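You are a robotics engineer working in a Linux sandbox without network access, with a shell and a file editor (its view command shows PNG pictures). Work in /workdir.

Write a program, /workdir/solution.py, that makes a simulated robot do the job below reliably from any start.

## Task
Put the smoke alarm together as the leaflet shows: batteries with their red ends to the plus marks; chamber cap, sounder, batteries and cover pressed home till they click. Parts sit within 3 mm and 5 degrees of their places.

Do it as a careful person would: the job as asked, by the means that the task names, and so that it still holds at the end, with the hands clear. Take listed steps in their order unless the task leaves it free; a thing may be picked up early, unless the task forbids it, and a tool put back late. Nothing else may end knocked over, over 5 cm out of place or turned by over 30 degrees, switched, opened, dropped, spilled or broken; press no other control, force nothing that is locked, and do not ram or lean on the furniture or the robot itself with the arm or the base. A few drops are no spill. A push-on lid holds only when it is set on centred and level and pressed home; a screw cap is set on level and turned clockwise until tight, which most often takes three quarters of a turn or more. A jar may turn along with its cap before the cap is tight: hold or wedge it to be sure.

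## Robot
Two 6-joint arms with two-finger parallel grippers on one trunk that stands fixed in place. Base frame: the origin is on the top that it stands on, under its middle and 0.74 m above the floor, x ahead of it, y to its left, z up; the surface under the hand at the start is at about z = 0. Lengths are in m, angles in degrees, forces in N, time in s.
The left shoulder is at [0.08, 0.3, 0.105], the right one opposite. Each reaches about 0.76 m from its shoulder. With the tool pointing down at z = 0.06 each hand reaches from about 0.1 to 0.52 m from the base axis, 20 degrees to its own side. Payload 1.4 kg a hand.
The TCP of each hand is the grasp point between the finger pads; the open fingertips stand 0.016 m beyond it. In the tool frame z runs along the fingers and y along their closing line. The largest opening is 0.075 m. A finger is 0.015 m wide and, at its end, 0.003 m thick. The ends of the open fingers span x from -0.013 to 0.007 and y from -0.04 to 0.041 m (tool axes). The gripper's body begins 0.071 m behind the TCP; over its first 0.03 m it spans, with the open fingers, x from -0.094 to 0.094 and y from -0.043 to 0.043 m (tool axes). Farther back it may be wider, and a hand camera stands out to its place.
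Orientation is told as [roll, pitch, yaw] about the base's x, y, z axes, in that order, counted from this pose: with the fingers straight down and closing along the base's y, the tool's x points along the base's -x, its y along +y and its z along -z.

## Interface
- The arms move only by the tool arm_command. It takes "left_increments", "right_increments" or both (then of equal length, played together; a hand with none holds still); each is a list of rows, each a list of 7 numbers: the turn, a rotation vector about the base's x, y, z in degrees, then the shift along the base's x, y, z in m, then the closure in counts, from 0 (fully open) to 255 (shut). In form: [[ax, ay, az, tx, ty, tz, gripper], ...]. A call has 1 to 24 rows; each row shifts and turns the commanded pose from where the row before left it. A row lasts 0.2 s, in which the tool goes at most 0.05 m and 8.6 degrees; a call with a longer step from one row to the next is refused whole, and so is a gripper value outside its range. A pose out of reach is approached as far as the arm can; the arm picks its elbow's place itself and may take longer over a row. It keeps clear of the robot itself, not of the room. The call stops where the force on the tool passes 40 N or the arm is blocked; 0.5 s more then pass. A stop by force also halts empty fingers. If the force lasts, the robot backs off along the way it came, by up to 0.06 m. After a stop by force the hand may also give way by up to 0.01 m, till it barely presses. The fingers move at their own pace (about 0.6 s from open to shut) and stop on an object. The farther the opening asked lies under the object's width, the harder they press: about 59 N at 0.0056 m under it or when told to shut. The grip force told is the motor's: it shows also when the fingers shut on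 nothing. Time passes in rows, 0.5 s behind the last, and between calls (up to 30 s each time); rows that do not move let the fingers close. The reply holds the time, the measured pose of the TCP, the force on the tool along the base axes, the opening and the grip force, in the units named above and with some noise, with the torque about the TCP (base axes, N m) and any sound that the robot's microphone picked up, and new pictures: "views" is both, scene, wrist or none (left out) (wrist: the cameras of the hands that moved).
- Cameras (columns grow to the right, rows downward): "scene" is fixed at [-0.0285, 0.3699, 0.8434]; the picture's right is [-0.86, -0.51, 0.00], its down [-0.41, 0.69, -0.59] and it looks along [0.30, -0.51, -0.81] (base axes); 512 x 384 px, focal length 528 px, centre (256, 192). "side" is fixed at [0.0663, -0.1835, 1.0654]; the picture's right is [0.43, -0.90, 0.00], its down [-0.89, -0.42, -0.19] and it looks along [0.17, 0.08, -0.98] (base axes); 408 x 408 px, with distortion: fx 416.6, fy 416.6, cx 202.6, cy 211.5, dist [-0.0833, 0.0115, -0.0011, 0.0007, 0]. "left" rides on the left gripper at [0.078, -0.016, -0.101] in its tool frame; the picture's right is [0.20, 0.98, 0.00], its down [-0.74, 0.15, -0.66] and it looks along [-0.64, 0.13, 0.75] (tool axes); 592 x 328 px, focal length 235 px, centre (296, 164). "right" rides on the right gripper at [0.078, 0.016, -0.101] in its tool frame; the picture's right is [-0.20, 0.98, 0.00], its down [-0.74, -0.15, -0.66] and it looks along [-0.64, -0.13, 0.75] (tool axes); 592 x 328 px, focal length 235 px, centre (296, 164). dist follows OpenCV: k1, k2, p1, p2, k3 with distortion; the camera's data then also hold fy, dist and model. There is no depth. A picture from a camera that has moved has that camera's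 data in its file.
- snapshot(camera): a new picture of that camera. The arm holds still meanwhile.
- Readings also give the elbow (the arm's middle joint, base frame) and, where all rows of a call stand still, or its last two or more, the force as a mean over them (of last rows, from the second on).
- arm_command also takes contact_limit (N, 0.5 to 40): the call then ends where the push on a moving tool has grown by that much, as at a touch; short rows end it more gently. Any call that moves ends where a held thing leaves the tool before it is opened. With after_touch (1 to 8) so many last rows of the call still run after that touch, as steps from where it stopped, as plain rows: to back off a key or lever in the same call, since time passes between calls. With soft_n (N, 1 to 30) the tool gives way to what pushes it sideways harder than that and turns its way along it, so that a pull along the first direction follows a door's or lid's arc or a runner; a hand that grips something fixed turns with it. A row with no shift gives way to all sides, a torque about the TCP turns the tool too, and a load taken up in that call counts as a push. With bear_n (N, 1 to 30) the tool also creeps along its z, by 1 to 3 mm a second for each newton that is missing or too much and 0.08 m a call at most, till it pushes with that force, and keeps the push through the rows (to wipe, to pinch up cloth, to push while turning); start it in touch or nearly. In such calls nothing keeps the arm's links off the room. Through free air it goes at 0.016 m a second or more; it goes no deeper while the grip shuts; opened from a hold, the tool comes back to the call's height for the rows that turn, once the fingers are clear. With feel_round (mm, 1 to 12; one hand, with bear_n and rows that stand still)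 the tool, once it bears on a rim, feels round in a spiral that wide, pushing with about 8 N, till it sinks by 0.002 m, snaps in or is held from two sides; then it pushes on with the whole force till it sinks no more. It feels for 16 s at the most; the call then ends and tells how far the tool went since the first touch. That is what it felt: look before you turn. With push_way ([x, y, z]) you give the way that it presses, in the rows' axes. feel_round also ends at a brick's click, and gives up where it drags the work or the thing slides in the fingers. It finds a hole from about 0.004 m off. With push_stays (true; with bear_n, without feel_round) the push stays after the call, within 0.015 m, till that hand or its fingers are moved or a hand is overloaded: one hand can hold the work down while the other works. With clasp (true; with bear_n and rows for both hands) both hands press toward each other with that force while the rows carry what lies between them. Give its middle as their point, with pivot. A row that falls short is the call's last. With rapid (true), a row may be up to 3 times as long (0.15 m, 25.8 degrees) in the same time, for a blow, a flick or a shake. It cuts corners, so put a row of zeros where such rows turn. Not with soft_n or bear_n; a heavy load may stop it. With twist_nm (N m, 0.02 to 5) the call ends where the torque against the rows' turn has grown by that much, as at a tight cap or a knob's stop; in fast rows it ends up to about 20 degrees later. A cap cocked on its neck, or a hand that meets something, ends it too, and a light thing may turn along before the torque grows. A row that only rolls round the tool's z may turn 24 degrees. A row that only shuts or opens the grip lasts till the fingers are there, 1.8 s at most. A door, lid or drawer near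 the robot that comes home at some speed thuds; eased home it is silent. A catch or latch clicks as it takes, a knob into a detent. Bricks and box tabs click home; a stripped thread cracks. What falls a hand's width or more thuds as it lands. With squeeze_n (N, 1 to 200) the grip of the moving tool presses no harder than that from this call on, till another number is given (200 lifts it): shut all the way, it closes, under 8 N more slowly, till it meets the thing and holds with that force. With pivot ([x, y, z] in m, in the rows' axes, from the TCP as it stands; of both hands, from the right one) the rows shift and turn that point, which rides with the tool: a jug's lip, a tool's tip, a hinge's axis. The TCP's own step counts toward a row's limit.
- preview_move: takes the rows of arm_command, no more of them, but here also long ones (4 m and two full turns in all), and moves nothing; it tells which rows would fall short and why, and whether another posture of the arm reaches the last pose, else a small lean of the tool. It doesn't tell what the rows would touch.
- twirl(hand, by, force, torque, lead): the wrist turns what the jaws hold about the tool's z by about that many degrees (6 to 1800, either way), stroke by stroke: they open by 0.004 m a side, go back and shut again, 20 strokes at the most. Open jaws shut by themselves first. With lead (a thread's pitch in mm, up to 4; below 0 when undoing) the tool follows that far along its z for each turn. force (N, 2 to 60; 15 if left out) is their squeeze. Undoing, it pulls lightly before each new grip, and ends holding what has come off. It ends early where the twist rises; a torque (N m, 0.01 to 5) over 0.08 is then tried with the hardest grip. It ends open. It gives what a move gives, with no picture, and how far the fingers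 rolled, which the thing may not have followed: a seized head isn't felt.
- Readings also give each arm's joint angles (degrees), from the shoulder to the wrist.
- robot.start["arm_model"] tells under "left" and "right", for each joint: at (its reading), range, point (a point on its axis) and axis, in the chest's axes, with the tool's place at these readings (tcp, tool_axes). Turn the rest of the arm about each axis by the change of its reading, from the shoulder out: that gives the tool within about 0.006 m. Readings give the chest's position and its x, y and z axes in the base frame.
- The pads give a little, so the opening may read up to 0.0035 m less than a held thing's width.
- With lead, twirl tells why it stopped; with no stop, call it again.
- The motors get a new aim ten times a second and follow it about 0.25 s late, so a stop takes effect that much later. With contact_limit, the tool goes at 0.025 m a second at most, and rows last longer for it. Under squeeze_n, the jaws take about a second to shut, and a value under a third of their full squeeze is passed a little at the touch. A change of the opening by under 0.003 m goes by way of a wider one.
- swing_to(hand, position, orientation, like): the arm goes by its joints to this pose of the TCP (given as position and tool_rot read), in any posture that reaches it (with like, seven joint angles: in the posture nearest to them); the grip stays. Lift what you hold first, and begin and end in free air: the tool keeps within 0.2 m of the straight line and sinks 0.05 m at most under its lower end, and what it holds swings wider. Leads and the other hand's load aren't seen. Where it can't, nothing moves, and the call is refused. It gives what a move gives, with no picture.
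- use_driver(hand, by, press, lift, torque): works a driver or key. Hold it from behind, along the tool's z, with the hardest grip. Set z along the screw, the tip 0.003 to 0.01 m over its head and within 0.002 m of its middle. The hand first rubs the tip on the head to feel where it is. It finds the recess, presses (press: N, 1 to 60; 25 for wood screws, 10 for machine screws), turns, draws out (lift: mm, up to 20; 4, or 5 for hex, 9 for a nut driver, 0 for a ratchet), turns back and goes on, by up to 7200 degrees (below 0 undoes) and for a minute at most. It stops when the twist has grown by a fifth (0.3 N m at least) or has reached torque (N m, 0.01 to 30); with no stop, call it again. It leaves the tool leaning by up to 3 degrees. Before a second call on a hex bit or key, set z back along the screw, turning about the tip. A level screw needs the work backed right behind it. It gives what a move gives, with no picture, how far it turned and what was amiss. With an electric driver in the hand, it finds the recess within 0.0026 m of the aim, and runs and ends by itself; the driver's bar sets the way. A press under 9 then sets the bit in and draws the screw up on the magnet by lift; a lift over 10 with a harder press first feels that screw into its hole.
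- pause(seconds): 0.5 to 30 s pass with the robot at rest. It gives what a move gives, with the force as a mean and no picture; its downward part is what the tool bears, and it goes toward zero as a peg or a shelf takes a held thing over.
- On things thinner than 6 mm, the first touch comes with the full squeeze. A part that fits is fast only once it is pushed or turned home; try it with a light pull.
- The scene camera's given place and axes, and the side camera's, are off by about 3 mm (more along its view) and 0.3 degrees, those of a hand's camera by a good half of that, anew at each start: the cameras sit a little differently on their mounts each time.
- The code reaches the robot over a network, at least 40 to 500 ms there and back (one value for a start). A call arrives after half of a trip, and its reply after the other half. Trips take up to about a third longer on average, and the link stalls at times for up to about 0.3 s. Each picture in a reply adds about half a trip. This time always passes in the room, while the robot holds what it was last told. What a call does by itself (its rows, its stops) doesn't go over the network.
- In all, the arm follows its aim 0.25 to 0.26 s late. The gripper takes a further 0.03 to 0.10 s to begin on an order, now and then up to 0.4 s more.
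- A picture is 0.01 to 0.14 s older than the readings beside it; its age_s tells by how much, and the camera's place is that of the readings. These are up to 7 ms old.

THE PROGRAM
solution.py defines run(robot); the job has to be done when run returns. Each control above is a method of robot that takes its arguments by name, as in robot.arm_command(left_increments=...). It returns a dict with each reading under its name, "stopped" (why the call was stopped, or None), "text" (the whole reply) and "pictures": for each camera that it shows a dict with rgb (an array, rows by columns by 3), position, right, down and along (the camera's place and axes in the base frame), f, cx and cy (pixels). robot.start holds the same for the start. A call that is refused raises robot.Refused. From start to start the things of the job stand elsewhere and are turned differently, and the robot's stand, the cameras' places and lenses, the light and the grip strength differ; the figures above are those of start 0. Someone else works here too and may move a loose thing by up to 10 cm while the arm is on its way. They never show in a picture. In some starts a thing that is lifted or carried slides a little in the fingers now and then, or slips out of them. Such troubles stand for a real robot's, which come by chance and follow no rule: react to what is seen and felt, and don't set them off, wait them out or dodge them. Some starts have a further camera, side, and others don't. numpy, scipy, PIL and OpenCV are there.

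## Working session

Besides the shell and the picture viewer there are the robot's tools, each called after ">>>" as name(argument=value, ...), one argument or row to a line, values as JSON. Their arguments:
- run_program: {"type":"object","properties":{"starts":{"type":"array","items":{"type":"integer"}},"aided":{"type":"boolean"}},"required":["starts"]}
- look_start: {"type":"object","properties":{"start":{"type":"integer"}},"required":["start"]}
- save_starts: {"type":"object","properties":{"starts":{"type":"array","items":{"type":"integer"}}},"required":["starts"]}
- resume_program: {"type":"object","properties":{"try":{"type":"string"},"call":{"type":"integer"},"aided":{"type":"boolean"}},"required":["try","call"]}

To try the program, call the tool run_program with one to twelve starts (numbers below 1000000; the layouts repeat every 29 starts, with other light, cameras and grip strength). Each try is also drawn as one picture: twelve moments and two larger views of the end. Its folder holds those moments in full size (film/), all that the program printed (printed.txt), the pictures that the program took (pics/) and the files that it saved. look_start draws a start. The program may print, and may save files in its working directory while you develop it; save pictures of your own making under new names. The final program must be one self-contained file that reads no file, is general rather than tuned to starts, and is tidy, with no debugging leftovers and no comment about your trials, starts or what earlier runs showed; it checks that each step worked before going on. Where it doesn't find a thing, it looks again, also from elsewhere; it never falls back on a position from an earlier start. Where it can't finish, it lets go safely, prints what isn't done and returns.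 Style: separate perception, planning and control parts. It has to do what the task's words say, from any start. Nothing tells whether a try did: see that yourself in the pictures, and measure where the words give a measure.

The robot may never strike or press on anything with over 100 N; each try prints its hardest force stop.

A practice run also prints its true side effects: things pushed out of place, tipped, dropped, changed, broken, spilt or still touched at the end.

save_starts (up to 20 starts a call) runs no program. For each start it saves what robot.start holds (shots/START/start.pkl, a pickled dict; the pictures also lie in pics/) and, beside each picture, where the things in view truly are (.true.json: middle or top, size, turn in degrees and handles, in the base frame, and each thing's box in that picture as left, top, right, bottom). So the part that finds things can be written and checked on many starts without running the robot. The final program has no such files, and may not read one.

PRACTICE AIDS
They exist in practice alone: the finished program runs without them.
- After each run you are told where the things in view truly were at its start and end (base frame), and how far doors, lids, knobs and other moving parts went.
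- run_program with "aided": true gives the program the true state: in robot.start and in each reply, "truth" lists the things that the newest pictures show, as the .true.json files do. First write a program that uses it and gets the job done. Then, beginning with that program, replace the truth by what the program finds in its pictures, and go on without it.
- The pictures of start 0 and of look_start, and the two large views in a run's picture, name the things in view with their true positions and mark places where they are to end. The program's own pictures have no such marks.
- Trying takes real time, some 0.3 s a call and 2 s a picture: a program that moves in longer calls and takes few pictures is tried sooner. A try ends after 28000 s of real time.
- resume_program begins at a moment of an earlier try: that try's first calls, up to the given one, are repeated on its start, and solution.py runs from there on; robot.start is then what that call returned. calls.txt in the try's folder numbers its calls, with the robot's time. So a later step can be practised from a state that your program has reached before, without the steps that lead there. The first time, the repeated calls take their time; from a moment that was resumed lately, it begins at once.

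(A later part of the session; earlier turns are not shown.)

```bash
cd /workdir && cat src/a_geometry.py src/b_things.py
```

```text
"""Assembles the smoke alarm with two arms and their wrist cameras.

Lengths are in mm and angles in degrees. Poses are 4 x 4 matrices.
"""
import re
from contextlib import suppress
from functools import cached_property

import cv2
import numpy as np
from scipy.optimize import least_squares
from scipy.spatial import ConvexHull
from scipy.spatial.transform import Rotation

inv = np.linalg.inv
norm = np.linalg.norm
X, Y, Z = 0, 1, 2


class Setback(Exception):
    """A step did not work out."""


class Surprise(Setback):
    """Things turned out to lie otherwise than a plan took them to."""


class Blocked(Setback):
    """An arm has no way to where it should go."""


# =============================================================================
# Geometry
# =============================================================================

def pose(rotation=np.eye(3), position=(0, 0, 0)):
    rotation, position = np.asarray(rotation), np.asarray(position)
    T = np.zeros(np.broadcast_shapes(rotation.shape[:-2], position.shape[:-1]) + (4, 4))
    T[..., :3, :3], T[..., :3, 3], T[..., 3, 3] = rotation, position, 1
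    return T


def shift(x=0, y=0, z=0):
    return pose(position=np.stack(np.broadcast_arrays(x, y, z), -1))


def turn(axis, angle):
    c, s = np.cos(np.radians(angle)), np.sin(np.radians(angle))
    T = np.zeros(np.shape(angle) + (4, 4)) + np.eye(4)
    i, j = (axis + 1) % 3, (axis + 2) % 3
    T[..., i, i], T[..., i, j], T[..., j, i], T[..., j, j] = c, -s, s, c
    return T


def standing(x, y, yaw=0, z=0):
    return shift(x, y, z) @ turn(Z, yaw)


def apply(T, points):
    points = np.asarray(points, float)
    moved = np.atleast_2d(points) @ np.swapaxes(T[..., :3, :3], -1, -2) + T[..., None, :3, 3]
    return moved[..., 0, :] if points.ndim == 1 else moved


def nudged(T, step):
    """T shifted by step[:3] and turned about its own origin by step[3:], in outer axes."""
    step = np.asarray(step, float)
    spin = Rotation.from_rotvec(step[..., 3:].reshape(-1, 3), degrees=True).as_matrix().reshape(step.shape[:-1] + (3, 3))
    return pose(spin @ T[..., :3, :3], T[..., :3, 3] + step[..., :3])


def gap(A, B):
    """The step that nudges A into B."""
    spin = Rotation.from_matrix(B[..., :3, :3] @ np.swapaxes(A[..., :3, :3], -1, -2))
    return np.concatenate([B[..., :3, 3] - A[..., :3, 3], spin.as_rotvec(degrees=True)], -1)


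def distance(A, B):
    return norm((A - B)[:3, 3])


def heading(vector):
    return np.degrees(np.arctan2(vector[..., 1], vector[..., 0]))


def upright(T):
    """The pose on the table that is nearest to T."""
    return standing(*T[:2, 3], heading(T[:3, X]))


def wrapped(angle):  # BUILD-DROP
    return (angle + 180) % 360 - 180  # BUILD-DROP


class Solid:
    """A convex body with a colour."""

    def __init__(self, corners, colour=None, planes=None):
        self.corners, self.colour = np.asarray(corners, float), colour
        if planes is None:
            planes = np.unique(ConvexHull(self.corners).equations.round(5), axis=0)
        self.planes = planes

    def at(self, T):
        return Solid(apply(T, self.corners), self.colour, self.planes @ inv(T))

    def clearance(self, points):
        """How far the points lie outside; never more than the true distance."""
        return (points @ self.planes[:, :3].T + self.planes[:, 3]).max(-1)

    def entry(self, eye, points, margin=0.0):
        """The share of the way from the eye to each point at which the body begins, or inf."""
        start = self.planes[:, :3] @ eye + self.planes[:, 3] - margin
        slope = (points - eye) @ self.planes[:, :3].T + 1e-9
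        crossing = -start / slope
        enter = np.where(slope < 0, crossing, 0).max(-1)
        leave = np.where(slope > 0, crossing, np.inf).min(-1)
        return np.where(enter < leave, np.maximum(enter, 0), np.inf)


def block(xs, ys, zs, colour=None):
    return Solid([(x, y, z) for x in xs for y in ys for z in zs], colour)


def ring_points(radius, z, count, x=0.0, y=0.0):
    a = (np.arange(count) + 0.5) * 2 * np.pi / count
    return np.c_[x + radius * np.cos(a), y + radius * np.sin(a), np.full(count, z)]


def drum(radius, zs, colour=None, x=0.0, y=0.0):
    return Solid(np.vstack([ring_points(radius, z, 24, x, y) for z in zs]), colour)


def placed(solids, T):
    return [solid.at(T) for solid in solids]


def hidden(eye, points, solids, margin):
    covered = np.zeros(len(points), bool)
    for solid in solids:
        covered |= solid.entry(eye, points, margin) < 1
    return covered


# =============================================================================
# The robot
# =============================================================================

SIDES = {"left": -1, "right": 1}
DOWN = turn(Y, 180)
UPPER_ARM, FOREARM, WRIST_DROP = 264.0, (245.0, 0.0, 60.0), 74.0
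TCP_OFFSET = (44.0, 0.0, 166.2)
JOINT_LOW = np.array([-148, -88, 2, -88, 2, -118.0])
JOINT_HIGH = np.array([173, 118, 175, 88, 178, 118.0])
OPENING = 75.0
FINGERTIP = 16.0
FOOT_AXIS = ((60, -372, 45), (60, -228, 45))


def shoulder(side):
    return np.array([60.0, -300.0 * side, 105.0])


def link_poses(side, joints):
    """Poses of the upper arm, forearm, wrist, wrist centre and tool."""
    q = np.moveaxis(np.asarray(joints, float), -1, 0)
    upper = shift(*shoulder(side)) @ turn(Z, side * q[0]) @ shift(20) @ turn(Y, q[1])
    fore = upper @ shift(z=UPPER_ARM) @ turn(Y, q[2] - 90)
    wrist = fore @ shift(*FOREARM) @ turn(Y, q[3] - 90)
    centre = wrist @ shift(z=-WRIST_DROP) @ turn(X, -side * (q[4] - 90))
    tool = centre @ turn(Z, -side * q[5]) @ DOWN @ shift(*TCP_OFFSET)
    return upper, fore, wrist, centre, tool


def forward(side, joints):
    return link_poses(side, joints)[-1]


def inverse(side, tool):
    """Joint angles for tool poses, elbow up; the elbow's is nan where they are too far."""
    centre = apply(tool, -np.array(TCP_OFFSET)) - shoulder(side)
    swing = heading(centre)
    R = turn(Z, -swing) @ tool @ DOWN
    pitch = np.arctan2(R[..., 0, 2], R[..., 2, 2])
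    roll = np.degrees(np.arcsin(np.clip(-R[..., 1, 2], -1, 1)))
    spin = np.degrees(np.arctan2(R[..., 1, 0], R[..., 1, 1]))
    out = np.hypot(centre[..., 0], centre[..., 1]) - 20 + WRIST_DROP * np.sin(pitch)
    up = centre[..., 2] + WRIST_DROP * np.cos(pitch)
    fore = norm(FOREARM)
    cosine = (out ** 2 + up ** 2 - UPPER_ARM ** 2 - fore ** 2) / (2 * UPPER_ARM * fore)
    bend = np.arccos(np.where(np.abs(cosine) < 0.999, cosine, np.nan))
    lift = np.degrees(np.arctan2(out, up)
                      - np.arctan2(fore * np.sin(bend), UPPER_ARM + fore * np.cos(bend)))
    elbow = np.degrees(bend + np.arctan2(FOREARM[2], FOREARM[0]))
    return np.stack([side * swing, lift, elbow, np.degrees(pitch) + 180 - lift - elbow,
                     90 - side * roll, -side * spin], -1)


def joint_room(joints):
    """The least angle that is left to a joint's limit or to the stretched elbow."""
    room = np.minimum(joints - JOINT_LOW - (0, 0, 28, 0, 0, 0), JOINT_HIGH - joints)
    return np.nan_to_num(room.min(-1), nan=-99.0)


def jacobian(side, joints):
    """Step of the tool for one degree of each joint, in columns."""
    return gap(forward(side, joints), forward(side, joints + 0.01 * np.eye(6))).T / 0.01


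def nominal_mount(side):
    """The wrist camera's pose in the tool frame."""
    mount = shift(77.8, 15.7, -101.0) @ turn(Z, 101.7) @ turn(X, -41.07)
    return np.diag([1, side, 1, 1]) @ mount @ np.diag([side, 1, 1, 1])


# A finger's corners: x, z and the thickness outward from its pad.
FINGER = np.array([(x, y, z) for x, z, thick in (
    (7, 16, 2), (0, 16, 2), (8.5, -9, 5), (-21, -7, 5), (8.5, -57, 24), (-46, -36, 12), (8.5, -66, 25), (-50, -66, 25))
    for y in (0, thick)])
FINGERS = {k: [Solid(corners * (1, k, 1)) for corners in (FINGER[:8], FINGER[4:])] for k in (-1, 1)}
PALM = block((-94, 14), (-62, 62), (-100, -59))


def hand_solids(opening):
    return [PALM] + [solid.at(shift(y=k * opening / 2)) for k in FINGERS for solid in FINGERS[k]]


def arm_balls(side, opening):
    """Balls (x, y, z, radius) that cover each link of link_poses, in its own frame."""
    fingers = [(x, k * (opening / 2 + y), z, radius) for k in (-1, 1) for x, y, z, radius in (
        (5, 1.5, 14, 2), (1, 1.5, 14, 2), (5, 2, 6, 3), (-5, 2, 6, 3), (4, 2, -3, 4), (-12, 2, -3, 4), (3, 4, -16, 6),
        (-10, 4, -16, 6), (-22, 4, -16, 6), (0, 7, -32, 10), (-28, 6, -32, 10), (-4, 12, -56, 15), (-40, 12, -56, 15))]
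    palm = [(x, y, -85, 26) for x in (-8, -70) for y in (-40, 0, 40)]
    camera = [(82, 16 * side, -112, 30), (40, 8 * side, -110, 25)]
    return [np.array(balls, float) for balls in (
        [(0, 0, z, 48) for z in (0, 66, 132, 198, 264)],
        [(0, 0, 0, 45), (60, 0, 55, 42), (120, 0, 60, 38), (180, 0, 60, 38), (245, 0, 60, 45)],
        [(30, 0, -25, 40), (75, 0, -70, 40), (30, 0, -74, 38)],
        [(0, 0, 0, 40), (0, 0, -45, 38)],
        fingers + palm + camera)]


def body_balls(side, joints, opening, load=np.zeros((0, 4))):
    """Centres, radii and link numbers of the balls that cover an arm and its load."""
    groups = arm_balls(side, opening)
    groups[-1] = np.vstack([groups[-1], load])
    centres = [apply(T, balls[:, :3]) for T, balls in zip(link_poses(side, joints), groups)]
    links = np.repeat(np.arange(len(groups)), [len(balls) for balls in groups])
    return np.concatenate(centres, -2), np.vstack(groups)[:, 3], links


def axis_distance(points, start, end):
    way = np.subtract(end, start)
    share = np.clip(((points - start) * way).sum(-1) / (way * way).sum(-1), 0, 1)
    return norm(points - start - share[..., None] * way, axis=-1)


def guard_room(joints, opening):
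    """How far a posture is from being refused as too near the robot's own body; the same for both arms.

    The robot keeps balls round its hand out of capsules round its mast, foot and upper arm.
    """
    upper, _, wrist, _, tool = link_poses(1, joints)
    half = opening / 2
    pairs = ((-1, half + 1.5, -4, 18), (-44, half - 12.5, -67, 48), (-3, half + 12.5, -60, 24), (-99, 53, -67, 5))
    balls = np.vstack([pairs, np.multiply(pairs, (1, -1, 1, 1)), (88, 21, -114, 19), (-63, 7, -87, 41)])
    centres = np.concatenate([apply(tool, balls[:, :3]), apply(wrist, [(81, 16, -76)])], -2)
    capsules = (((-5, 0, 0), (-5, 0, 39), 46), ((15, 0, 60), (-226, 0, 600), 19), (*FOOT_AXIS, 33),
                ((60, -300, 101), (60, -300, 103), 56), (apply(upper, [(-2, 0, 28)]), apply(upper, [(-50, 0, 264)]), 43))
    gaps = np.min([axis_distance(centres, start, end) - radius for start, end, radius in capsules], 0)
    return (gaps - np.r_[balls[:, 3], 20]).min(-1)


def foot_room(points):
    """How far points are from the rounded bulk of the nearer arm's foot, which overhangs the table."""
    return axis_distance(np.where([0, 1, 0], -np.abs(points), points), *FOOT_AXIS) - 42


def arm_solids(side, joints, opening):
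    """Convex bodies round the links of an arm, to tell what it hides."""
    centres, radii, links = body_balls(side, joints, opening)
    spokes = np.array([(x, y, z) for x in (-1, 0, 1) for y in (-1, 0, 1) for z in (-1, 0, 1) if x or y or z])
    shells = centres[:, None] + radii[:, None, None] * spokes / norm(spokes, axis=1)[:, None]
    groups = [links == 0, links == 1, (links == 2) | (links == 3), (links == 4) & (radii > 20)]
    return ([Solid(shells[group].reshape(-1, 3)) for group in groups]
            + placed(hand_solids(opening), forward(side, joints)))
from a_geometry import *  # BUILD-DROP


# =============================================================================
# What the things look like
# =============================================================================
# An outline is an array with one row for each sample of an edge: its point, the
# edge's direction, a direction across it, and weights on red, green and blue that
# grow that way (all zero where any change of colour will do).

ANY, LIGHTER, GREENER, REDDER, BLUER, WOODIER, BROWNER = (
    (0, 0, 0), (0, 1, 0), (-0.7, 1, -0.3), (1, -1, 0), (0, 0, 1), (0.7, 0.3, -1), (0.7, 0, -1))


def samples(points, along, across, change):
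    return np.hstack(np.broadcast_arrays(points, along, across, change)).astype(float)


def line(start, end, across, count, change=ANY, spare=0.12):
    start, way = np.array(start, float), np.subtract(end, start)
    points = start + way * np.linspace(spare, 1 - spare, count)[:, None]
    return samples(points, way / norm(way), across, change)


def rectangle(x, y, half_x, half_y, z, count, change=ANY, spare=0.12):
    """Its colour change is the one met going outward."""
    corners = [(x + a * half_x, y + b * half_y, z) for a, b in ((1, -1), (1, 1), (-1, 1), (-1, -1))]
    ways = ((1, 0, 0), (0, 1, 0), (-1, 0, 0), (0, -1, 0))
    return np.vstack([line(corners[k], corners[(k + 1) % 4], ways[k], count, change, spare)
                      for k in range(4)])


def circle(radius, z, count, change=ANY, x=0.0, y=0.0):
    """Its colour change is the one met going outward."""
    out = ring_points(1, 0, count)
    return samples(out * radius + (x, y, z), np.cross((0, 0, 1), out), out, change)


def facing(outline, eye):
    return ((eye - outline[:, :3]) * outline[:, 6:9]).sum(1) > 0


def near(outline, eye):
    return outline[facing(outline, eye)]


def far(outline, eye):
    return outline[~facing(outline, eye)]


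def flanks(radius, zs, eye, count, change=ANY, x=0.0, y=0.0):
    """The two lines along which an upright cylinder stands out from what lies behind it."""
    way = eye - (x, y, 0)
    spread = np.degrees(np.arccos(min(1, radius / norm(way[:2]))))
    outs = [turn(Z, heading(way) + k * spread)[:3, X] for k in (-1, 1)]
    return np.vstack([line(*[out * radius + (x, y, z) for z in zs], out, count, change) for out in outs])


def silhouette(radius, zs, eye, count, change=ANY, x=0.0, y=0.0):
    return np.vstack([near(circle(radius, zs[0], count, change, x, y), eye),
                      far(circle(radius, zs[1], count, change, x, y), eye),
                      flanks(radius, zs, eye, int((zs[1] - zs[0]) / 3), change, x, y)])


def moved(outline, T):
    R = T[:3, :3].T
    return np.hstack([apply(T, outline[:, :3]), outline[:, 3:6] @ R, outline[:, 6:9] @ R, outline[:, 9:]])


def less(change):
    return -np.array(change)


class Thing:
    """A rigid thing: its coloured solids and its outline as seen from an eye in its own frame."""

    def __init__(self, name, solids, outline=None, round=False):
        self.name, self.solids, self.outline, self.round = name, solids, outline, round
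        self.corners = np.vstack([np.zeros(3)] + [solid.corners for solid in solids])
        self.height, self.radius = self.corners[:, Z].max(), norm(self.corners[:, :2], axis=1).max()


def fingers_outline(eye):
    edges = []
    for k in (-1, 1):
        for start, end, across, count in (
                ((8.5, 1.4, 11.1), (8.5, 4.9, -8), (0, k, 0), 12), ((8.5, 5, -12), (8.4, 21, -50), (0, k, 0), 12),
                ((8.5, 0.6, 11.1), (8.5, 2.4, 11.1), (0, 0, 1), 4), ((-4.6, -1, 10), (-20.1, -0.7, -7), (-1, 0, 0), 8),
                ((-21.9, -0.4, -9), (-45.8, 1.2, -36), (-1, 0, 0), 8)):
            edges.append(line(*(np.array([start, end]) + (0, OPENING / 2, 0)) * (1, k, 1), across, count))
    return np.vstack(edges)


OPEN_FINGERS = Thing("fingers", [], fingers_outline)

# The base: origin on the table under the middle of the white dish, plus marks toward -y.
BOARD_HALF, BOARD_TOP, FLANGE, FLOOR, RIM, BAY_X = (87.2, 109.1), 18.3, 22.3, 27.7, 30.8, 44.0
PINS = ((-15, -12), (15, 46))
BOLTS = [(x, y) for x in (-73, 73) for y in (-94.9, 94.9)]


def base_outline(eye):
    rim = circle(66.8, RIM, 90, less(BLUER))
    steepness = ((rim[:, :3] - eye) * rim[:, 6:9]).sum(1) / (eye[Z] - RIM)
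    edges = [far(rectangle(0, 0, *BOARD_HALF, BOARD_TOP, 36, less(WOODIER), 0.04), eye),
             near(rectangle(0, 0, *BOARD_HALF, 0.4, 16, less(WOODIER), 0.04), eye), rim[steepness > 0.45],
             far(circle(71.4, FLANGE, 90, WOODIER), eye), near(circle(71.4, BOARD_TOP, 90, WOODIER), eye)]
    edges += [far(circle(5.1, 23.3, 6, WOODIER, x, y), eye) for x, y in BOLTS] * 3
    for x in (-BAY_X, BAY_X):
        strip = np.vstack([rectangle(x, -10, 5.8, 6, FLOOR, 5, LIGHTER), rectangle(x, 5, 5.8, 9, FLOOR, 7, LIGHTER)])
        plus = rectangle(np.copysign(38.27, x), -36.45, 5.3, 5.3, FLOOR, 5, LIGHTER)
        edges += [strip[strip[:, 6] != 0], plus, line((x - 6, -3.1, FLOOR), (x + 6, -3.1, FLOOR), (0, -1, 0), 5, REDDER)]
    return np.vstack(edges)


BASE = Thing("base", [block((-87.2, 87.2), (-109.1, 109.1), (0, BOARD_TOP), "wood"),
                      drum(69, (BOARD_TOP, FLOOR - 0.2), "white")]
             + [block((x - 10, x + 10), (y - 3, y + 3), (FLOOR, 40)) for x in (-BAY_X, BAY_X) for y in (-17.6, 17.6)]
             + [block((x - 6, x + 6), (y - 2, y + 2), (FLOOR, 45)) for x in (-BAY_X, BAY_X) for y in (-26.5, 26.5)]
             + [block((x - 6, x + 6), (-15, 15), (FLOOR - 1, FLOOR)) for x in (-BAY_X, BAY_X)]
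             + [drum(2.4, (FLOOR, 40), x=x, y=y) for x, y in PINS], base_outline)


def tool_down(yaw, pitch=0):
    """The tool's orientation; a positive pitch swings the fingers away from the camera."""
    return turn(Z, yaw) @ turn(Y, -np.asarray(pitch)) @ DOWN


# A fine grip will put a part in; a rough one only moves it to another place on the table,
# and an awkward one does so where no other will.
FINE, ROUGH, AWKWARD = range(3)


class Grip:
    """A way to hold a part: where the fingertips go, how wide it is there, and how the tool stands.

    Fingers that come with a skew or a roll swing the part round as they close.
    """

    def __init__(self, tips, width, yaw, pitch, roll, skew, rank, cost):
        self.tips, self.width, self.rank = np.array(tips, float), width, rank
        self.span = (width + 8 * abs(np.sin(np.radians(skew)))) / np.cos(np.radians(skew))
        askew = shift(*tips) @ turn(Z, yaw + skew) @ turn(X, roll)
        self.T = askew @ tool_down(0, pitch) @ shift(-3, 0, -FINGERTIP)
        self.swing = askew @ turn(Z, -yaw) @ shift(*-self.tips)
        self.cost = cost + 0.3 * min(abs(pitch), 30) + 0.1 * (abs(roll) + abs(skew)) + 2 * rank


def grips(tips, width, yaws=(0,), rank=FINE, rolls=(0,), skews=(0,), cost=0):
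    return [Grip(tips, width, yaw, pitch, roll, skew, max(rank, abs(pitch) // 10 - 2), cost)
            for yaw in yaws for roll in rolls for skew in skews for pitch in range(-40, 41, 10)]


class Part(Thing):
    """A part of the alarm, with its origin under its middle, and how it is handled.

    lead_in: how far over its seat it first meets something; catch: how far over its seat
    it may come to rest when it has found its way in.
    """

    def __init__(self, name, solids, outline, grips, lead_in, catch, clicks=False, round=True):
        super().__init__(name, solids, outline, round)
        self.grips, self.lead_in, self.catch, self.clicks = grips, lead_in, catch, clicks
        self.spins = turn(Z, np.arange(0, 360, 15 if round else 360))
        self.in_hand = self.in_place = self

    def on_any_ground(self):
        """The part as it looks against something other than the table."""
        return Thing(self.name, self.solids, lambda eye: self.outline(eye) * np.repeat((1, 0), (9, 3)))


CHAMBER_Y, POST_Y = -32.0, 32.0
CHIPS = ((-16, 14.45, 3.5), (-15, 1.45, 4.5), (14, 8.45, 5.5), (15, -4.55, 2.5))


def circuit_outline(eye):
    return np.vstack([far(rectangle(0, 0, 21, 53, 2, 22, less(GREENER), 0.05), eye),
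                      near(rectangle(0, 0, 21, 53, 1.5, 22, less(GREENER), 0.05), eye),
                      *[circle(3.05, 2, 10, GREENER, x, y) for x, y in PINS],
                      circle(12.3, 26, 36, LIGHTER, y=CHAMBER_Y), far(circle(15.5, 24, 30, y=CHAMBER_Y), eye),
                      near(circle(18.7, 2, 30, GREENER, y=CHAMBER_Y), eye),
                      far(rectangle(0, 0, 7.05, 7.05, 6.2, 4, GREENER), eye),
                      far(circle(4.9, 6.8, 16, less(REDDER), y=POST_Y), eye)]
                     + [rectangle(x, y, 2, half, 3.1, 2, GREENER, 0.3) for x, y, half in CHIPS])


CIRCUIT = Part("circuit board",
               [block((-21, 21), (-53, 53), (0, 2), "green"), drum(15.5, (2, 24), "dark", y=CHAMBER_Y),
                drum(13.5, (24, 26), "dark", y=CHAMBER_Y), drum(18.7, (2, 7), "dark", y=CHAMBER_Y),
                block((-7, 7), (-7, 7), (2, 6.2)), drum(3.5, (6, 17)), drum(4.9, (2, 7), y=POST_Y)],
               circuit_outline,
               grips((0, CHAMBER_Y, 12), 31, np.r_[-135:-44:15]) + grips((0, CHAMBER_Y, 12), 31, np.r_[45:136:15], cost=2)
               + grips((0, CHAMBER_Y, 18), 31, np.r_[-30:31:15, 150:211:15], ROUGH)
               + grips((0, 0, 3), 14, (90,), AWKWARD) + grips((0, POST_Y, 3), 10, np.r_[0:360:30], AWKWARD),
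               lead_in=9, catch=4, round=False)


def screen_outline(eye):
    return np.vstack([near(circle(18.95, 0, 50, BROWNER), eye), far(circle(18.9, 9.4, 50, BROWNER), eye),
                      circle(16, 9.7, 50, less(BROWNER))])


SCREEN = Part("insect screen", [drum(18.9, (0, 9), "dark"), drum(18.9, (9, 9.5), "glint"), drum(15.5, (9, 9.6))],
              screen_outline, grips((0, 0, 2), 38), lead_in=19, catch=6)

CAP = Part("chamber cap", [drum(18.8, (0, 10.7), "dark"), drum(17.5, (10, 12), "dark")],
           lambda eye: silhouette(18.9, (0, 10.75), eye, 60, (1.4, 0.6, -2)), grips((0, 0, 3.5), 38), lead_in=10, catch=5, clicks=True)


def screen_rim(eye):
    rim = circle(16, 9.7, 70, LIGHTER)
    return rim[rim[:, 6:8] @ eye[:2] > 0.3 * norm(eye[:2])]


SCREEN.in_hand, SCREEN.in_place = SCREEN.on_any_ground(), Thing(SCREEN.name, [], screen_rim)
CAP.in_hand = CAP.in_place = CAP.on_any_ground()

SOUNDER = Part("sounder", [drum(15, (0, 15), "cream"), drum(14, (15, 16), "cream"), drum(3.9, (15, 16.1))],
               lambda eye: np.vstack([silhouette(15.05, (0, 14.95), eye, 50), circle(3.87, 16.15, 20, BLUER)]),
               grips((0, 0, 4), 30), lead_in=6, catch=3.5, clicks=True)

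PLUNGER = Part("plunger", [drum(8, (0, 41), "red"), drum(6.3, (41, 43), "red")],
               lambda eye: silhouette(8, (0, 41), eye, 30, less(REDDER)), grips((0, 0, 22), 16), lead_in=11, catch=5)

# A battery lies along its y, with the red end toward -y.
CELL_AXES = shift(z=7.3) @ turn(X, 90)


def battery_outline(eye):
    eye = apply(inv(CELL_AXES), eye)
    ends = [(11.8, (1, 0, -1), near), (23.75, less(REDDER), near), (-23.75, (-1, 0, 1), near if eye[Z] > -24 else far)]
    edges = [flanks(7.3, (-23, 11), eye, 14, less(BLUER)), flanks(7.3, (12, 23), eye, 4, less(REDDER))]
    for z, change, seen in ends + [(23.75, (1, 0, -1), far)] * int(eye[Z] > 24):
        edges.append(seen(circle(7.3, z, 24, change), eye))
        edges[-1][:, 6:9] = (0, 0, 1)
    return moved(np.vstack(edges), CELL_AXES)


BATTERY = Part("battery", placed([drum(7.3, (-23.75, 11.8), "blue"), drum(7.3, (11.8, 23.75), "red")], CELL_AXES),
               battery_outline,
               grips((0, 0, 2.5), 14.5, (-90, 90)) + grips((0, -1, 3), 50, (0, 180), ROUGH)
               + [grip for y in (-14, 14) for grip in grips((0, y, 2.5), 14.5, (-90, 90), ROUGH)
                  + grips((0, y, 4), 14.5, (-90, 90), AWKWARD, (-10, 0, 10), (-32, -16, 0, 16, 32))],
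               lead_in=15, catch=9, clicks=True, round=False)


def cover_outline(eye):
    top = circle(71, 37.8, 100, less(BLUER))
    return np.vstack([top if norm(eye[:2]) < 90 else far(top, eye),
                      far(circle(26.9, 52.2, 50, less(LIGHTER)), eye), near(circle(9.05, 54, 24, LIGHTER), eye)])


COVER = Part("cover", [drum(71, (0, 30)), drum(71, (30, 37.8), "white"), drum(69, (37, 40), "white"),
                       drum(26.9, (40, 52), "white"), drum(25, (52, 53.9), "white"), drum(9, (53, 54))],
             cover_outline, grips((0, 0, 42), 54), lead_in=12, catch=6.5, clicks=True)

# The steps of the leaflet: each part, and its seat on the base or on the circuit board.
STEPS = ((CIRCUIT, BASE, (0, 0, 30.7)), (SCREEN, CIRCUIT, (0, CHAMBER_Y, 7)), (CAP, CIRCUIT, (0, CHAMBER_Y, 16.5)),
         (SOUNDER, CIRCUIT, (0, POST_Y, 2)), (PLUNGER, CIRCUIT, (0, 0, 6.2)),
         (BATTERY, BASE, (BAY_X, 1, 29.8)), (BATTERY, BASE, (-BAY_X, 1, 29.8)), (COVER, BASE, (0, 0, FLANGE)))

# The leaflet leans on an easel that faces its -x. The sheet's own x runs up its slope.
SHEET = shift(-96.4, 0, 5.4) @ turn(Y, -60)


def leaflet_outline(eye):
    return moved(np.vstack([line((0, -210.4, 0), (0, 210.4, 0), (1, 0, 0), 40, LIGHTER, 0.02)]
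                           + [line((0, y, 0), (297, y, 0), (0, -y / 210, 0), 24, LIGHTER, 0.02) for y in (-210.4, 210.4)]), SHEET)


LEAFLET = Thing("leaflet", [Solid([(x, y, z) for y in (-210, 210) for x, z in ((-96, 0), (-96, 5), (54, 265), (97, 0))])],
                leaflet_outline)

# Fields on the sheet: from and to along x, from and to along y, and whether they are light or dark.
PRINT = ((2, 9, -205, 205, 1), (12, 85, 162, 205, 1), (12, 75, -52, 40, 1), (12, 85, -205, -150, 1), (275, 292, -205, -15, 1),
         (14, 76, -141, -60, -1), (18, 72, 60, 140, -1), (200, 248, 110, 185, -1), (186, 228, -198, -4, -1),
         (98, 138, 4, 196, -1), (-8, -30, -205, -70, -1), (-8, -30, -70, 70, -1), (-8, -30, 70, 205, -1))

BATTERY_REST = Thing("battery rest", [block((-34, 34), (-35, 35), (0, 6), "dark"), block((-25, 25), (-28, 28), (6, 11), "dark")])

# The loose things in the order in which they are looked for: their main colour, the size
# and the height of its patch, and the least rating that counts as a find.
HALLMARKS = {COVER: ("white", 65, 38, 0.42), BATTERY: ("blue", 12, 10, 0.36), CIRCUIT: ("green", 30, 2, 0.36),
             BATTERY_REST: ("dark", 38, 6, 0.48), SOUNDER: ("cream", 15, 11, 0.38), PLUNGER: ("red", 12, 25, 0.5),
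             SCREEN: ("glint", 26, 9, 0.475), CAP: ("dark", 19, 9, 0.44)}

# The surroundings in the frame of the base, and the robot's fixed parts in its own.
ANY_EASEL = Solid([(x, y, z) for y in (-370, 370) for x, z in ((105, 0), (220, 267), (425, 267), (425, 0))])
WALLS = [block((425, 900), (-2000, 2000), (0, 2000)), block((-2000, 2000), (610, 900), (0, 2000))]
ROBOT_FEET = [drum(60, (0, 70)), Solid(np.vstack([ring_points(42, 60, 8), ring_points(52, 600, 8, x=-220)]))] + [
    solid for y in (-300, 300) for solid in (drum(44, (0, 110), x=60, y=y), block((24, 96), (y - 100, y + 100), (0, 2)))]
```

```bash
cd /workdir && cat src/c_perception.py
```

```text
from b_things import *  # BUILD-DROP


# =============================================================================
# Perception
# =============================================================================

# Colours as log red/green, log blue/green and log brightness, taken relative to the
# table's: the middle and the spread of each.
COLOURS = {
    "table": ((0, 0, -0.1), (0.04, 0.04, 0.35)),
    "wood": ((0.11, -0.3, 0.15), (0.06, 0.12, 0.35)),
    "white": ((-0.16, 0.08, 0.72), (0.05, 0.05, 0.25)),
    "cream": ((-0.08, -0.14, 0.45), (0.045, 0.08, 0.4)),
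    "dark": ((-0.16, 0.1, -0.65), (0.055, 0.055, 0.5)),
    "green": ((-0.7, -0.28, -0.1), (0.25, 0.15, 0.4)),
    "blue": ((-0.5, 0.6, 0), (0.22, 0.2, 0.45)),
    "red": ((0.85, 0.02, -0.3), (0.35, 0.17, 0.55)),
}
TABLE_TINT = np.array([0.2, -0.14, 4.5])
PALETTE = list(COLOURS) + ["glint"]


class View:
    """A picture, the pose of its camera, and the solids known to stand in its way."""

    def __init__(self, picture, T=None, blockers=()):
        self.picture, self.rgb = picture, np.asarray(picture["rgb"], np.float32)
        self.focal = np.array([picture["f"], picture.get("fy", picture["f"])])
        self.centre = np.array([picture["cx"], picture["cy"]]) - 0.5
        self.distortion = picture.get("dist")
        if T is None:
            axes = np.c_[picture["right"], picture["down"], picture["along"]]
            T = pose(Rotation.from_matrix(axes).as_matrix(), 1000 * np.array(picture["position"]))
        self.T, self.blockers = T, list(blockers)

    @property
    def eye(self):
        return self.T[:3, 3]

    def project(self, points):
        local = apply(inv(self.T), points)
        flat = np.where(local[..., 2:] > 10, local[..., :2] / np.maximum(local[..., 2:], 10), 5.0)
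        if self.distortion is not None:
            k1, k2, p1, p2, k3 = self.distortion
            x, y, r2 = flat[..., :1], flat[..., 1:], np.minimum((flat ** 2).sum(-1, keepdims=True), 2)
            flat = (flat * (1 + r2 * (k1 + r2 * (k2 + r2 * k3)) + 2 * (p1 * y + p2 * x)) + r2 * (p2, p1))
        return flat * self.focal + self.centre

    def rays(self, pixels):
        flat = (np.asarray(pixels, float) - self.centre) / self.focal
        if self.distortion is not None:
            flat = cv2.undistortPoints(flat[:, None], np.eye(3), np.array(self.distortion, float))[:, 0]
        return np.c_[flat, np.ones(len(flat))] @ self.T[:3, :3].T

    def behind(self, solids):
        """The same view with more in its way."""
        return View(self.picture, self.T, self.blockers + list(solids))

    def seen_from(self, T):
        """The same view, with the camera and what is in its way moved to where it truly was."""
        return View(self.picture, T, placed(self.blockers, T @ inv(self.T)))

    def doubt(self, point):
        """How far off a place on the table may be when it is told from this view."""
        return 2 + 0.008 * norm(self.eye - point) ** 2 / self.eye[Z]

    def inside(self, pixels, border=0):
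        return ((pixels >= border) & (pixels < np.array(self.rgb.shape[1::-1]) - 1 - border)).all(-1)

    def pick(self, image, points):
        """The values of an image of this view at the points; zero outside it."""
        pixels = self.project(points)
        column, row = np.moveaxis(np.clip(pixels + 0.5, 0, np.array(image.shape[1::-1]) - 1).astype(int), -1, 0)
        return image[row, column] * self.inside(pixels)[..., None]

    def sees(self, points, margin=1.5):
        return self.inside(self.project(points), 3) & ~hidden(self.eye, points, self.blockers, margin)

    def tints(self):
        r, g, b = np.log(self.rgb + 6).transpose(2, 0, 1)
        return np.dstack([r - g, b - g, (r + g + b) / 3])

    @cached_property
    def table_tint(self):
        """The commonest brownish tint in the picture."""
        tints = self.tints()[::3, ::3].reshape(-1, 3)
        mode = TABLE_TINT
        for spread in [(0.12, 0.12, 0.3)] * 2 + [(0.06, 0.06, 0.3)] * 5:
            weights = np.exp(-(((tints - mode) / spread) ** 2 + ((tints - TABLE_TINT) / (0.2, 0.2, 0.6)) ** 2).sum(1))
            mode = (weights @ tints + TABLE_TINT) / (weights.sum() + 1)
        return mode

    @cached_property
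    def balanced(self):
        """The picture without its camera's colour cast."""
        red, blue, _ = np.clip(TABLE_TINT - self.table_tint, -0.15, 0.15)
        return self.rgb * np.exp([red, 0, blue], dtype=np.float32)

    @cached_property
    def colours(self):
        """For each pixel, the chance of each colour of the palette; a glint is a thin light line."""
        tints = self.tints() - self.table_tint.astype(np.float32)
        odds = np.dstack([(1 + (((tints - middle) / spread) ** 2).sum(-1) / 4) ** -4
                          for middle, spread in np.array(list(COLOURS.values()), np.float32)])
        chances = odds / (odds.sum(-1, keepdims=True) + 1e-3)
        ridges = cv2.morphologyEx(cv2.GaussianBlur(tints[..., 2] + tints[..., 1], None, 0.6), cv2.MORPH_TOPHAT, np.ones((13, 13)))
        return np.dstack([chances, np.clip(ridges / 0.3 - 0.3, 0, 1) * (1 - chances[..., 0])])

    @cached_property
    def open(self):
        """1 for each pixel that no blocker covers, else 0."""
        return self.uncovered(self.blockers)

    def uncovered(self, solids):
        mask = np.ones(self.rgb.shape[:2], np.uint8)
        for solid in solids:
            corners = apply(inv(self.T), solid.corners)
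            ahead, behind = corners[corners[:, Z] > 20], corners[corners[:, Z] <= 20, None]
            cuts = behind + (ahead - behind) * (20 - behind[..., Z:]) / (ahead - behind)[..., Z:]
            if len(ahead):
                pixels = self.project(apply(self.T, np.vstack([ahead, *cuts])))
                cv2.fillConvexPoly(mask, cv2.convexHull(pixels.round().astype(np.int32)), 0)
        return mask.astype(np.float32)


def scattered(low, high, count):
    """Points spread evenly over a rectangle."""
    return low + np.subtract(high, low) * (np.arange(1, count + 1)[:, None] * (0.7549, 0.5698) % 1)


def patches(view, thing, T, count):
    """Points of the thing that show a known colour and points just outside its silhouette.

    Returns them in the thing's frame with a weight for each colour of the palette; the
    weighted chances of those colours add up to 1 where the thing shows perfectly.
    """
    back = inv(T)
    eye = apply(back, view.eye)
    pixel = norm(eye) / view.focal[0]
    rim = pixel + max(0.16 * thing.radius, 5.0, 3 * pixel)
    pixels = view.project(apply(T, thing.corners))
    rays = view.rays(scattered(pixels.min(0) - 1.2 * rim / pixel, pixels.max(0) + 1.2 * rim / pixel, count))
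    ends = eye + 4 * norm(eye) * rays @ back[:3, :3].T
    depths, blur, fringe = (np.array([solid.entry(eye, ends, margin) for solid in thing.solids]) for margin in (0, pixel, rim))
    depth, shown = depths.min(0), np.array([str(solid.colour) for solid in thing.solids])[depths.argmin(0)]
    hit = np.isfinite(depth)
    around = np.isfinite(fringe.min(0)) & ~np.isfinite(blur.min(0))
    level = (thing.corners.mean(0) - eye) @ (ends - eye).T / ((ends - eye) ** 2).sum(1)
    points = eye + (ends - eye) * np.where(hit, depth, level)[:, None]
    weights = np.zeros((len(points), len(PALETTE)), np.float32)
    for colour in set(shown[hit]) & set(PALETTE):
        mine = hit & (shown == colour)
        weights[mine, PALETTE.index(colour)] = mine.sum() ** -0.5
    weights /= max(weights.sum(), 1e-6)
    weights[around] = -weights.sum(0) / max(around.sum(), 1)
    used = weights.any(1)
    return points[used], weights[used]


class Matcher:
    """Rates how well the colours of a view agree with a thing near a given pose.

    With a lone weight, that much of the rating asks for bare table all round the thing.
    """

    def __init__(self, view, thing, T, lone=0.0, count=520):
        self.view = view
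        self.points, weights = patches(view, thing, T, count)
        self.shares = np.c_[np.maximum(weights, 0).sum(1), np.maximum(-weights, 0).sum(1)]
        weights[:, 0] += lone * self.shares[:, 1]
        used = np.flatnonzero(weights.any(0))
        self.weights, self.lone = weights[:, used], lone
        self.image = np.dstack([view.colours[..., used] * view.open[..., None], view.open])

    def rating(self, poses):
        """The rating of each pose, and the share of the thing that is in sight there."""
        values = self.view.pick(self.image, apply(poses, self.points))
        agreement = np.einsum("...pc,pc->...p", values[..., :-1], self.weights) @ (self.shares > 0)
        seen = values[..., -1] @ self.shares
        return (agreement / np.maximum(seen, 0.2)).sum(-1) - self.lone, seen.min(-1)


def search(rate, T, spread, rounds=8, count=240, seed=0):
    """The best rated pose about T, by drawing ever closer round the best draws."""
    random = np.random.default_rng(seed)
    middle, scatter = np.zeros(6), np.diag(np.square(spread, dtype=float))
    for turn_number in range(rounds):
        steps = random.multivariate_normal(middle, scatter, count * (4 if turn_number == 0 else 1))
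        merit = rate(nudged(T, steps)) - 0.004 * ((steps / np.maximum(spread, 1e-6)) ** 2).sum(1)
        best = steps[np.argsort(-merit)[:count // 10]]
        middle, scatter = best.mean(0), 0.25 * scatter + np.cov(best.T)
    T = nudged(T, middle)
    return T, float(rate(T))


def find_edges(view, outline, reach):
    """For samples of edges in the view's frame: the normals and the pixels where the edges are."""
    pixels = view.project(outline[:, :3])
    along = view.project(outline[:, :3] + 0.1 * outline[:, 3:6]) - pixels
    along /= norm(along, axis=1, keepdims=True) + 1e-9
    normals = along[:, ::-1] * (-1, 1)
    across = view.project(outline[:, :3] + 0.1 * outline[:, 6:9]) - pixels
    normals *= np.where((across * normals).sum(1) < 0, -1, 1)[:, None]
    half = max(3, int(reach))
    offsets = np.arange(-4 * reach - half - 1, 4 * reach + half + 1.01) / 4
    profile = 0
    for aside in (-1, 0, 1):
        grid = ((pixels + aside * along)[:, None] + offsets[:, None] * normals[:, None]).astype(np.float32)
        profile = profile + cv2.remap(view.balanced, grid, None, cv2.INTER_CUBIC, borderMode=cv2.BORDER_REPLICATE) / 3
    rise, offsets, change = profile[:, 2 * half:] - profile[:, :-2 * half], offsets[half:-half], outline[:, 9:]
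    strength = np.where(change.any(1)[:, None], np.einsum("nsc,nc->ns", rise, change), norm(rise, axis=2) / 1.7)
    peak = (strength * np.exp(-0.5 * (offsets / reach) ** 2))[:, 1:-1].argmax(1) + 1
    before, top, after = (strength[np.arange(len(peak)), peak + k] for k in (-1, 0, 1))
    offset = offsets[peak] + 0.25 * np.clip((before - after) / (2 * (before - 2 * top + after) - 1e-6), -1, 1)
    found = (top > 4) & (np.abs(offset) < reach - 0.3)
    return found, normals, pixels + offset[:, None] * normals


def visible_outline(view, thing, T):
    eye = apply(inv(T), view.eye)
    outline = thing.outline(eye)
    return outline[~hidden(eye, outline[:, :3], thing.solids, -0.6) & view.sees(apply(T, outline[:, :3]))]


def fit(views, thing, guess, spread, reaches=(6, 4, 2.5, 2), start=None, axes=np.eye(3)):
    """The pose that lays the thing's outline on the edges in the views, and the share that it meets.

    The spread tells how far the pose may lie from the guess, along and about the axes.
    """
    T, share = guess if start is None else start, 0.0
    stiffness = np.kron(np.eye(2), axes) / np.square(spread) @ np.kron(np.eye(2), axes.T)
    probes = np.vstack([np.zeros(6), 0.01 * np.eye(6)])
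    for reach in reaches:
        matches, total = [], 0
        for view in views:
            outline = visible_outline(view, thing, T)
            if len(outline):
                found, normals, pixels = find_edges(view, moved(outline, T), reach)
                matches.append((view, outline[found, :3], normals[found], pixels[found]))
                total += len(outline)
        if total < 12:
            return T, 0.0
        for _ in range(5):
            misses = np.hstack([((view.project(apply(nudged(T, probes), points)) - pixels) * normals).sum(-1)
                                for view, points, normals, pixels in matches])
            slopes = (misses[1:] - misses[0]) / 0.01
            weighted = slopes / (1 + (5 * misses[0] / reach) ** 2) / (0.3 * reach) ** 2
            T = nudged(T, -np.linalg.solve(weighted @ slopes.T + stiffness,
                                           weighted @ misses[0] + stiffness @ gap(guess, T)))
        share = (np.abs(misses[0]) < 0.7).sum() / total
    return T, share


def sight(view, thing, T, doubt):
    """The camera's pose as told by a fixed thing at T in its picture, or None."""
    spread = np.array([1, 1, 1, 0.4, 0.4, 0.4]) * doubt
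    seen, share = fit([view], thing, T, spread, (8, 5, 3, 2, 2))
    for seed in range(3):
        if share < 0.75:
            start, _ = search(joint_rating([view], thing, T), T, doubt * np.array([1, 1, 0.6, 0.15, 0.15, 0.2]), seed=seed)
            seen, share = max((seen, share), fit([view], thing, T, spread, (14, 10, 7, 5, 3, 2, 2), start),
                              key=lambda result: result[1])
    return T @ inv(seen) @ view.T if share > 0.65 else None


def joint_rating(views, thing, T):
    """A rating of poses near T over all views, each counting as far as it shows the thing."""
    matchers = [Matcher(view, thing, T) for view in views]

    def rate(poses):
        ratings, shares = np.moveaxis([matcher.rating(poses) for matcher in matchers], 1, 0)
        return (ratings * shares).sum(0) / np.maximum(shares.sum(0), 0.7)

    return rate


def print_rating(views):
    """A rating of poses of the leaflet: how well its light and dark fields go with the brightness seen."""
    points = np.vstack([scattered((x0, y0), (x1, y1), 24) for x0, x1, y0, y1, _ in PRINT])
    points = np.maximum(apply(SHEET, np.c_[points, np.zeros(len(points))]), (-999, -999, 0))
    shades = np.repeat([field[-1] for field in PRINT], 24)
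    maps = [np.dstack([np.clip(view.tints()[..., 2] - view.table_tint[2], -0.1, 1), view.open]) for view in views]

    def rate(poses):
        total, in_sight = 0, 0
        for view, levels in zip(views, maps):
            light, seen = np.moveaxis(view.pick(levels, apply(poses, points)), -1, 0)
            count = seen.sum(-1, keepdims=True) + 1e-6
            a, b = (seen * (each - (seen * each).sum(-1, keepdims=True) / count) for each in (light, shades))
            total += (a * b).sum(-1) / np.sqrt(((a * a).sum(-1) + 0.5) * ((b * b).sum(-1) + 20)) * seen.mean(-1)
            in_sight += seen.mean(-1)
        return total / np.maximum(in_sight, 0.5)

    return rate


def sweep(rate, frame, xs, ys, yaws):
    """The best rated pose among those standing on a grid in the frame."""
    x, y, yaw = (axis.ravel() for axis in np.meshgrid(xs, ys, yaws))
    poses = frame @ standing(x, y, yaw)
    return poses[np.argmax(np.concatenate([rate(batch) for batch in np.array_split(poses, len(poses) // 1000 + 1)]))]


def guess_base(views):
    """The pose on the table at which the colours of the views suit the base best."""
    ray = views[0].T[:3, Z]
    middle = np.clip((views[0].eye - ray * views[0].eye[Z] / min(ray[Z], -0.3))[:2], (200, -350), (450, 350))
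    T = sweep(joint_rating(views, BASE, standing(*middle)), np.eye(4),
              np.arange(120, 521, 20), np.arange(-440, 441, 20), np.arange(-75, 91, 15))
    return search(joint_rating(views, BASE, T), T, (15, 15, 0, 0, 0, 6), 6, 100)[0]


def find_base(views):
    """The pose of the base as views of one fixed camera show it, or None."""
    guess = guess_base(views)
    T, share = best_fit(fit(views, BASE, guess, (12, 12, 0.01, 0.01, 0.01, 5), (5, 3, 2, 2), guess @ turn(Z, yaw))
                        for yaw in (0, -4, 4, -8, 8))
    return T if share > 0.45 else None


def glimpse_base(view):
    """The rough pose of the base as the camera of an uncalibrated hand shows it, or None."""
    for guess in guess_base([view]) @ turn(Z, np.array([0, -20, 20, -40, 40])):
        camera = sight(view, BASE, guess, 25)
        if camera is not None:
            return upright(view.T @ inv(camera) @ guess)


def find_leaflet(views, base):
    rate = print_rating(views)
    T = sweep(rate, base, np.arange(200, 361, 10), np.arange(-240, 241, 12), np.arange(-24, 25, 4))
    T, rating = search(rate, T, (10, 10, 0, 0, 0, 4), 6, 100)
    return fit(views, LEAFLET, T, (4, 4, 0.01, 0.01, 0.01, 2), (4, 3, 2))[0] if rating > 0.6 else None


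def blobs(view, thing, base, count):
    """Places where the view shows a patch of the thing's main colour and size amid bare table."""
    colour, size, height, _ = HALLMARKS[thing]
    x, y = np.mgrid[-380:421:4, -600:601:4]
    places = apply(base, np.dstack([x, y, np.full(x.shape, height)]))
    levels = view.pick(np.dstack([view.colours[..., PALETTE.index(colour)], 1 - view.colours[..., 0]]) * view.open[..., None], places)
    inner, outer = (cv2.GaussianBlur(levels, None, width * size) for width in (0.15, 0.45))
    response = (inner[..., 0] - outer[..., 0]) * (1 - outer[..., 1]) ** 2
    peaks = (response == cv2.dilate(response, np.ones((size // 2 + 3,) * 2))) & (response > 0.02)
    return places[peaks][np.argsort(-response[peaks])[:count], :2]


def examine(view, thing, place):
    """The best pose of a thing that stands near the place, and its rating."""
    size, trials = HALLMARKS[thing][1], []
    steps = np.linspace(-0.8, 0.8, 9 if thing.round else 7) * size
    for yaw in [0] if thing.round else range(0, 360, 60):
        rate = lone_rating(view, thing, standing(*place, yaw), 200)
        T = sweep(rate, standing(*place, yaw), steps, steps, [0] if thing.round else (-20, 0, 20))
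        trials.append((rate(T), T))
    T = max(trials, key=lambda trial: trial[0])[1]
    return search(lone_rating(view, thing, T), T, (0.2 * size, 0.2 * size, 0, 0, 0, 10 * (not thing.round)), 4, 40)


def lone_rating(view, thing, T, count=520):
    """A rating of poses near T for a thing that lies by itself on the table."""
    matcher = Matcher(view, thing, T, 0.6, count)

    def rate(poses):
        rating, seen = matcher.rating(poses)
        return rating - np.maximum(0.7 - seen, 0)

    return rate


def find_things(view, base, wanted):
    """Those of the wanted things that a view shows, each with its pose and rating.

    What has been found is masked in the view for the things that follow.
    """
    found = []
    for thing in filter(wanted.count, HALLMARKS):
        trials = [examine(view, thing, place) for place in blobs(view, thing, base, 10 if thing is SCREEN else 4)]
        for T, rating in sorted(trials, key=lambda trial: -trial[1]):
            kept = [U for other, U, _ in found if other is thing]
            if rating > HALLMARKS[thing][3] and len(kept) < wanted.count(thing) and all(distance(T, U) > 28 for U in kept):
                found.append((thing, T, rating))
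                view.open = view.open * cv2.erode(view.uncovered(placed(thing.solids, T)), np.ones((3, 3)))
    return found


def best_fit(fits):
    return max(fits, key=lambda result: result[1])


def refit(view, thing, calm, spread, axes):
    """A fit that may stray by the spread from a calm one, if that is clearly better; else the calm one."""
    T, share = calm
    if share > 0.88:
        return calm
    steps = np.random.default_rng(0).normal(size=(10, 6)) * spread @ np.kron(np.eye(2), axes.T)
    loose = best_fit(fit([view], thing, T, spread, (8, 5, 3, 2, 2), nudged(T, 0.7 * step), axes) for step in steps)
    return loose if loose[1] > max(share + 0.12, 0.7) else calm


def locate(view, part, T, doubt):
    """The pose of a part that stands near T, and the share of its outline that the view bears out.

    The share is zero where the colours are not the part's, as with a battery the other way round.
    """
    start, depths, spin = T, (0,), 0.01 if part.round else doubt
    if doubt > 2:
        start, _ = search(joint_rating([view], part, T), T, (doubt, doubt, 0.3 * doubt, 0, 0, 0.5 * spin))
        depths = (0, -5, 5, -10, 10)
    spread = (doubt + 2, doubt + 2, min(doubt, 6) + 1, 0.5, 0.5, spin)
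    ray = (start[:3, 3] - view.eye) / norm(start[:3, 3] - view.eye)
    calm = best_fit(fit([view], part, T, spread, (5, 3, 2, 2), shift(*ray * depth) @ start) for depth in depths)
    T, share = refit(view, part, calm, (3, 3, 3, 7, 0.3, 2), T[:3, :3]) if part is BATTERY else calm
    return T, share * (joint_rating([view], part, T)(T) > 0.38)


def locate_held(view, part, T):
    """The same for a part in the fingers, with the view and the poses in the tool's frame."""
    spin = 0.01 if part.round else 1.5
    calm = fit([view], part.in_hand, T, (1.5, 1.5, 0.5, 0.3, 1, spin))
    return refit(view, part.in_hand, calm, (4, 1, 4, 0.3, 7, spin), np.eye(3))


def locate_seated(view, part, seat):
    """The same for a part that has been let go at its seat."""
    spread, reaches = ((0.7, 0.7, 1.5, 0.5, 0.5, 0.1), (4, 3, 2)) if part is SCREEN else ((2, 2, 2, 1, 1, 1), (6, 4, 2.5, 2))
    return fit([view], part.in_place, seat, spread, reaches)
```

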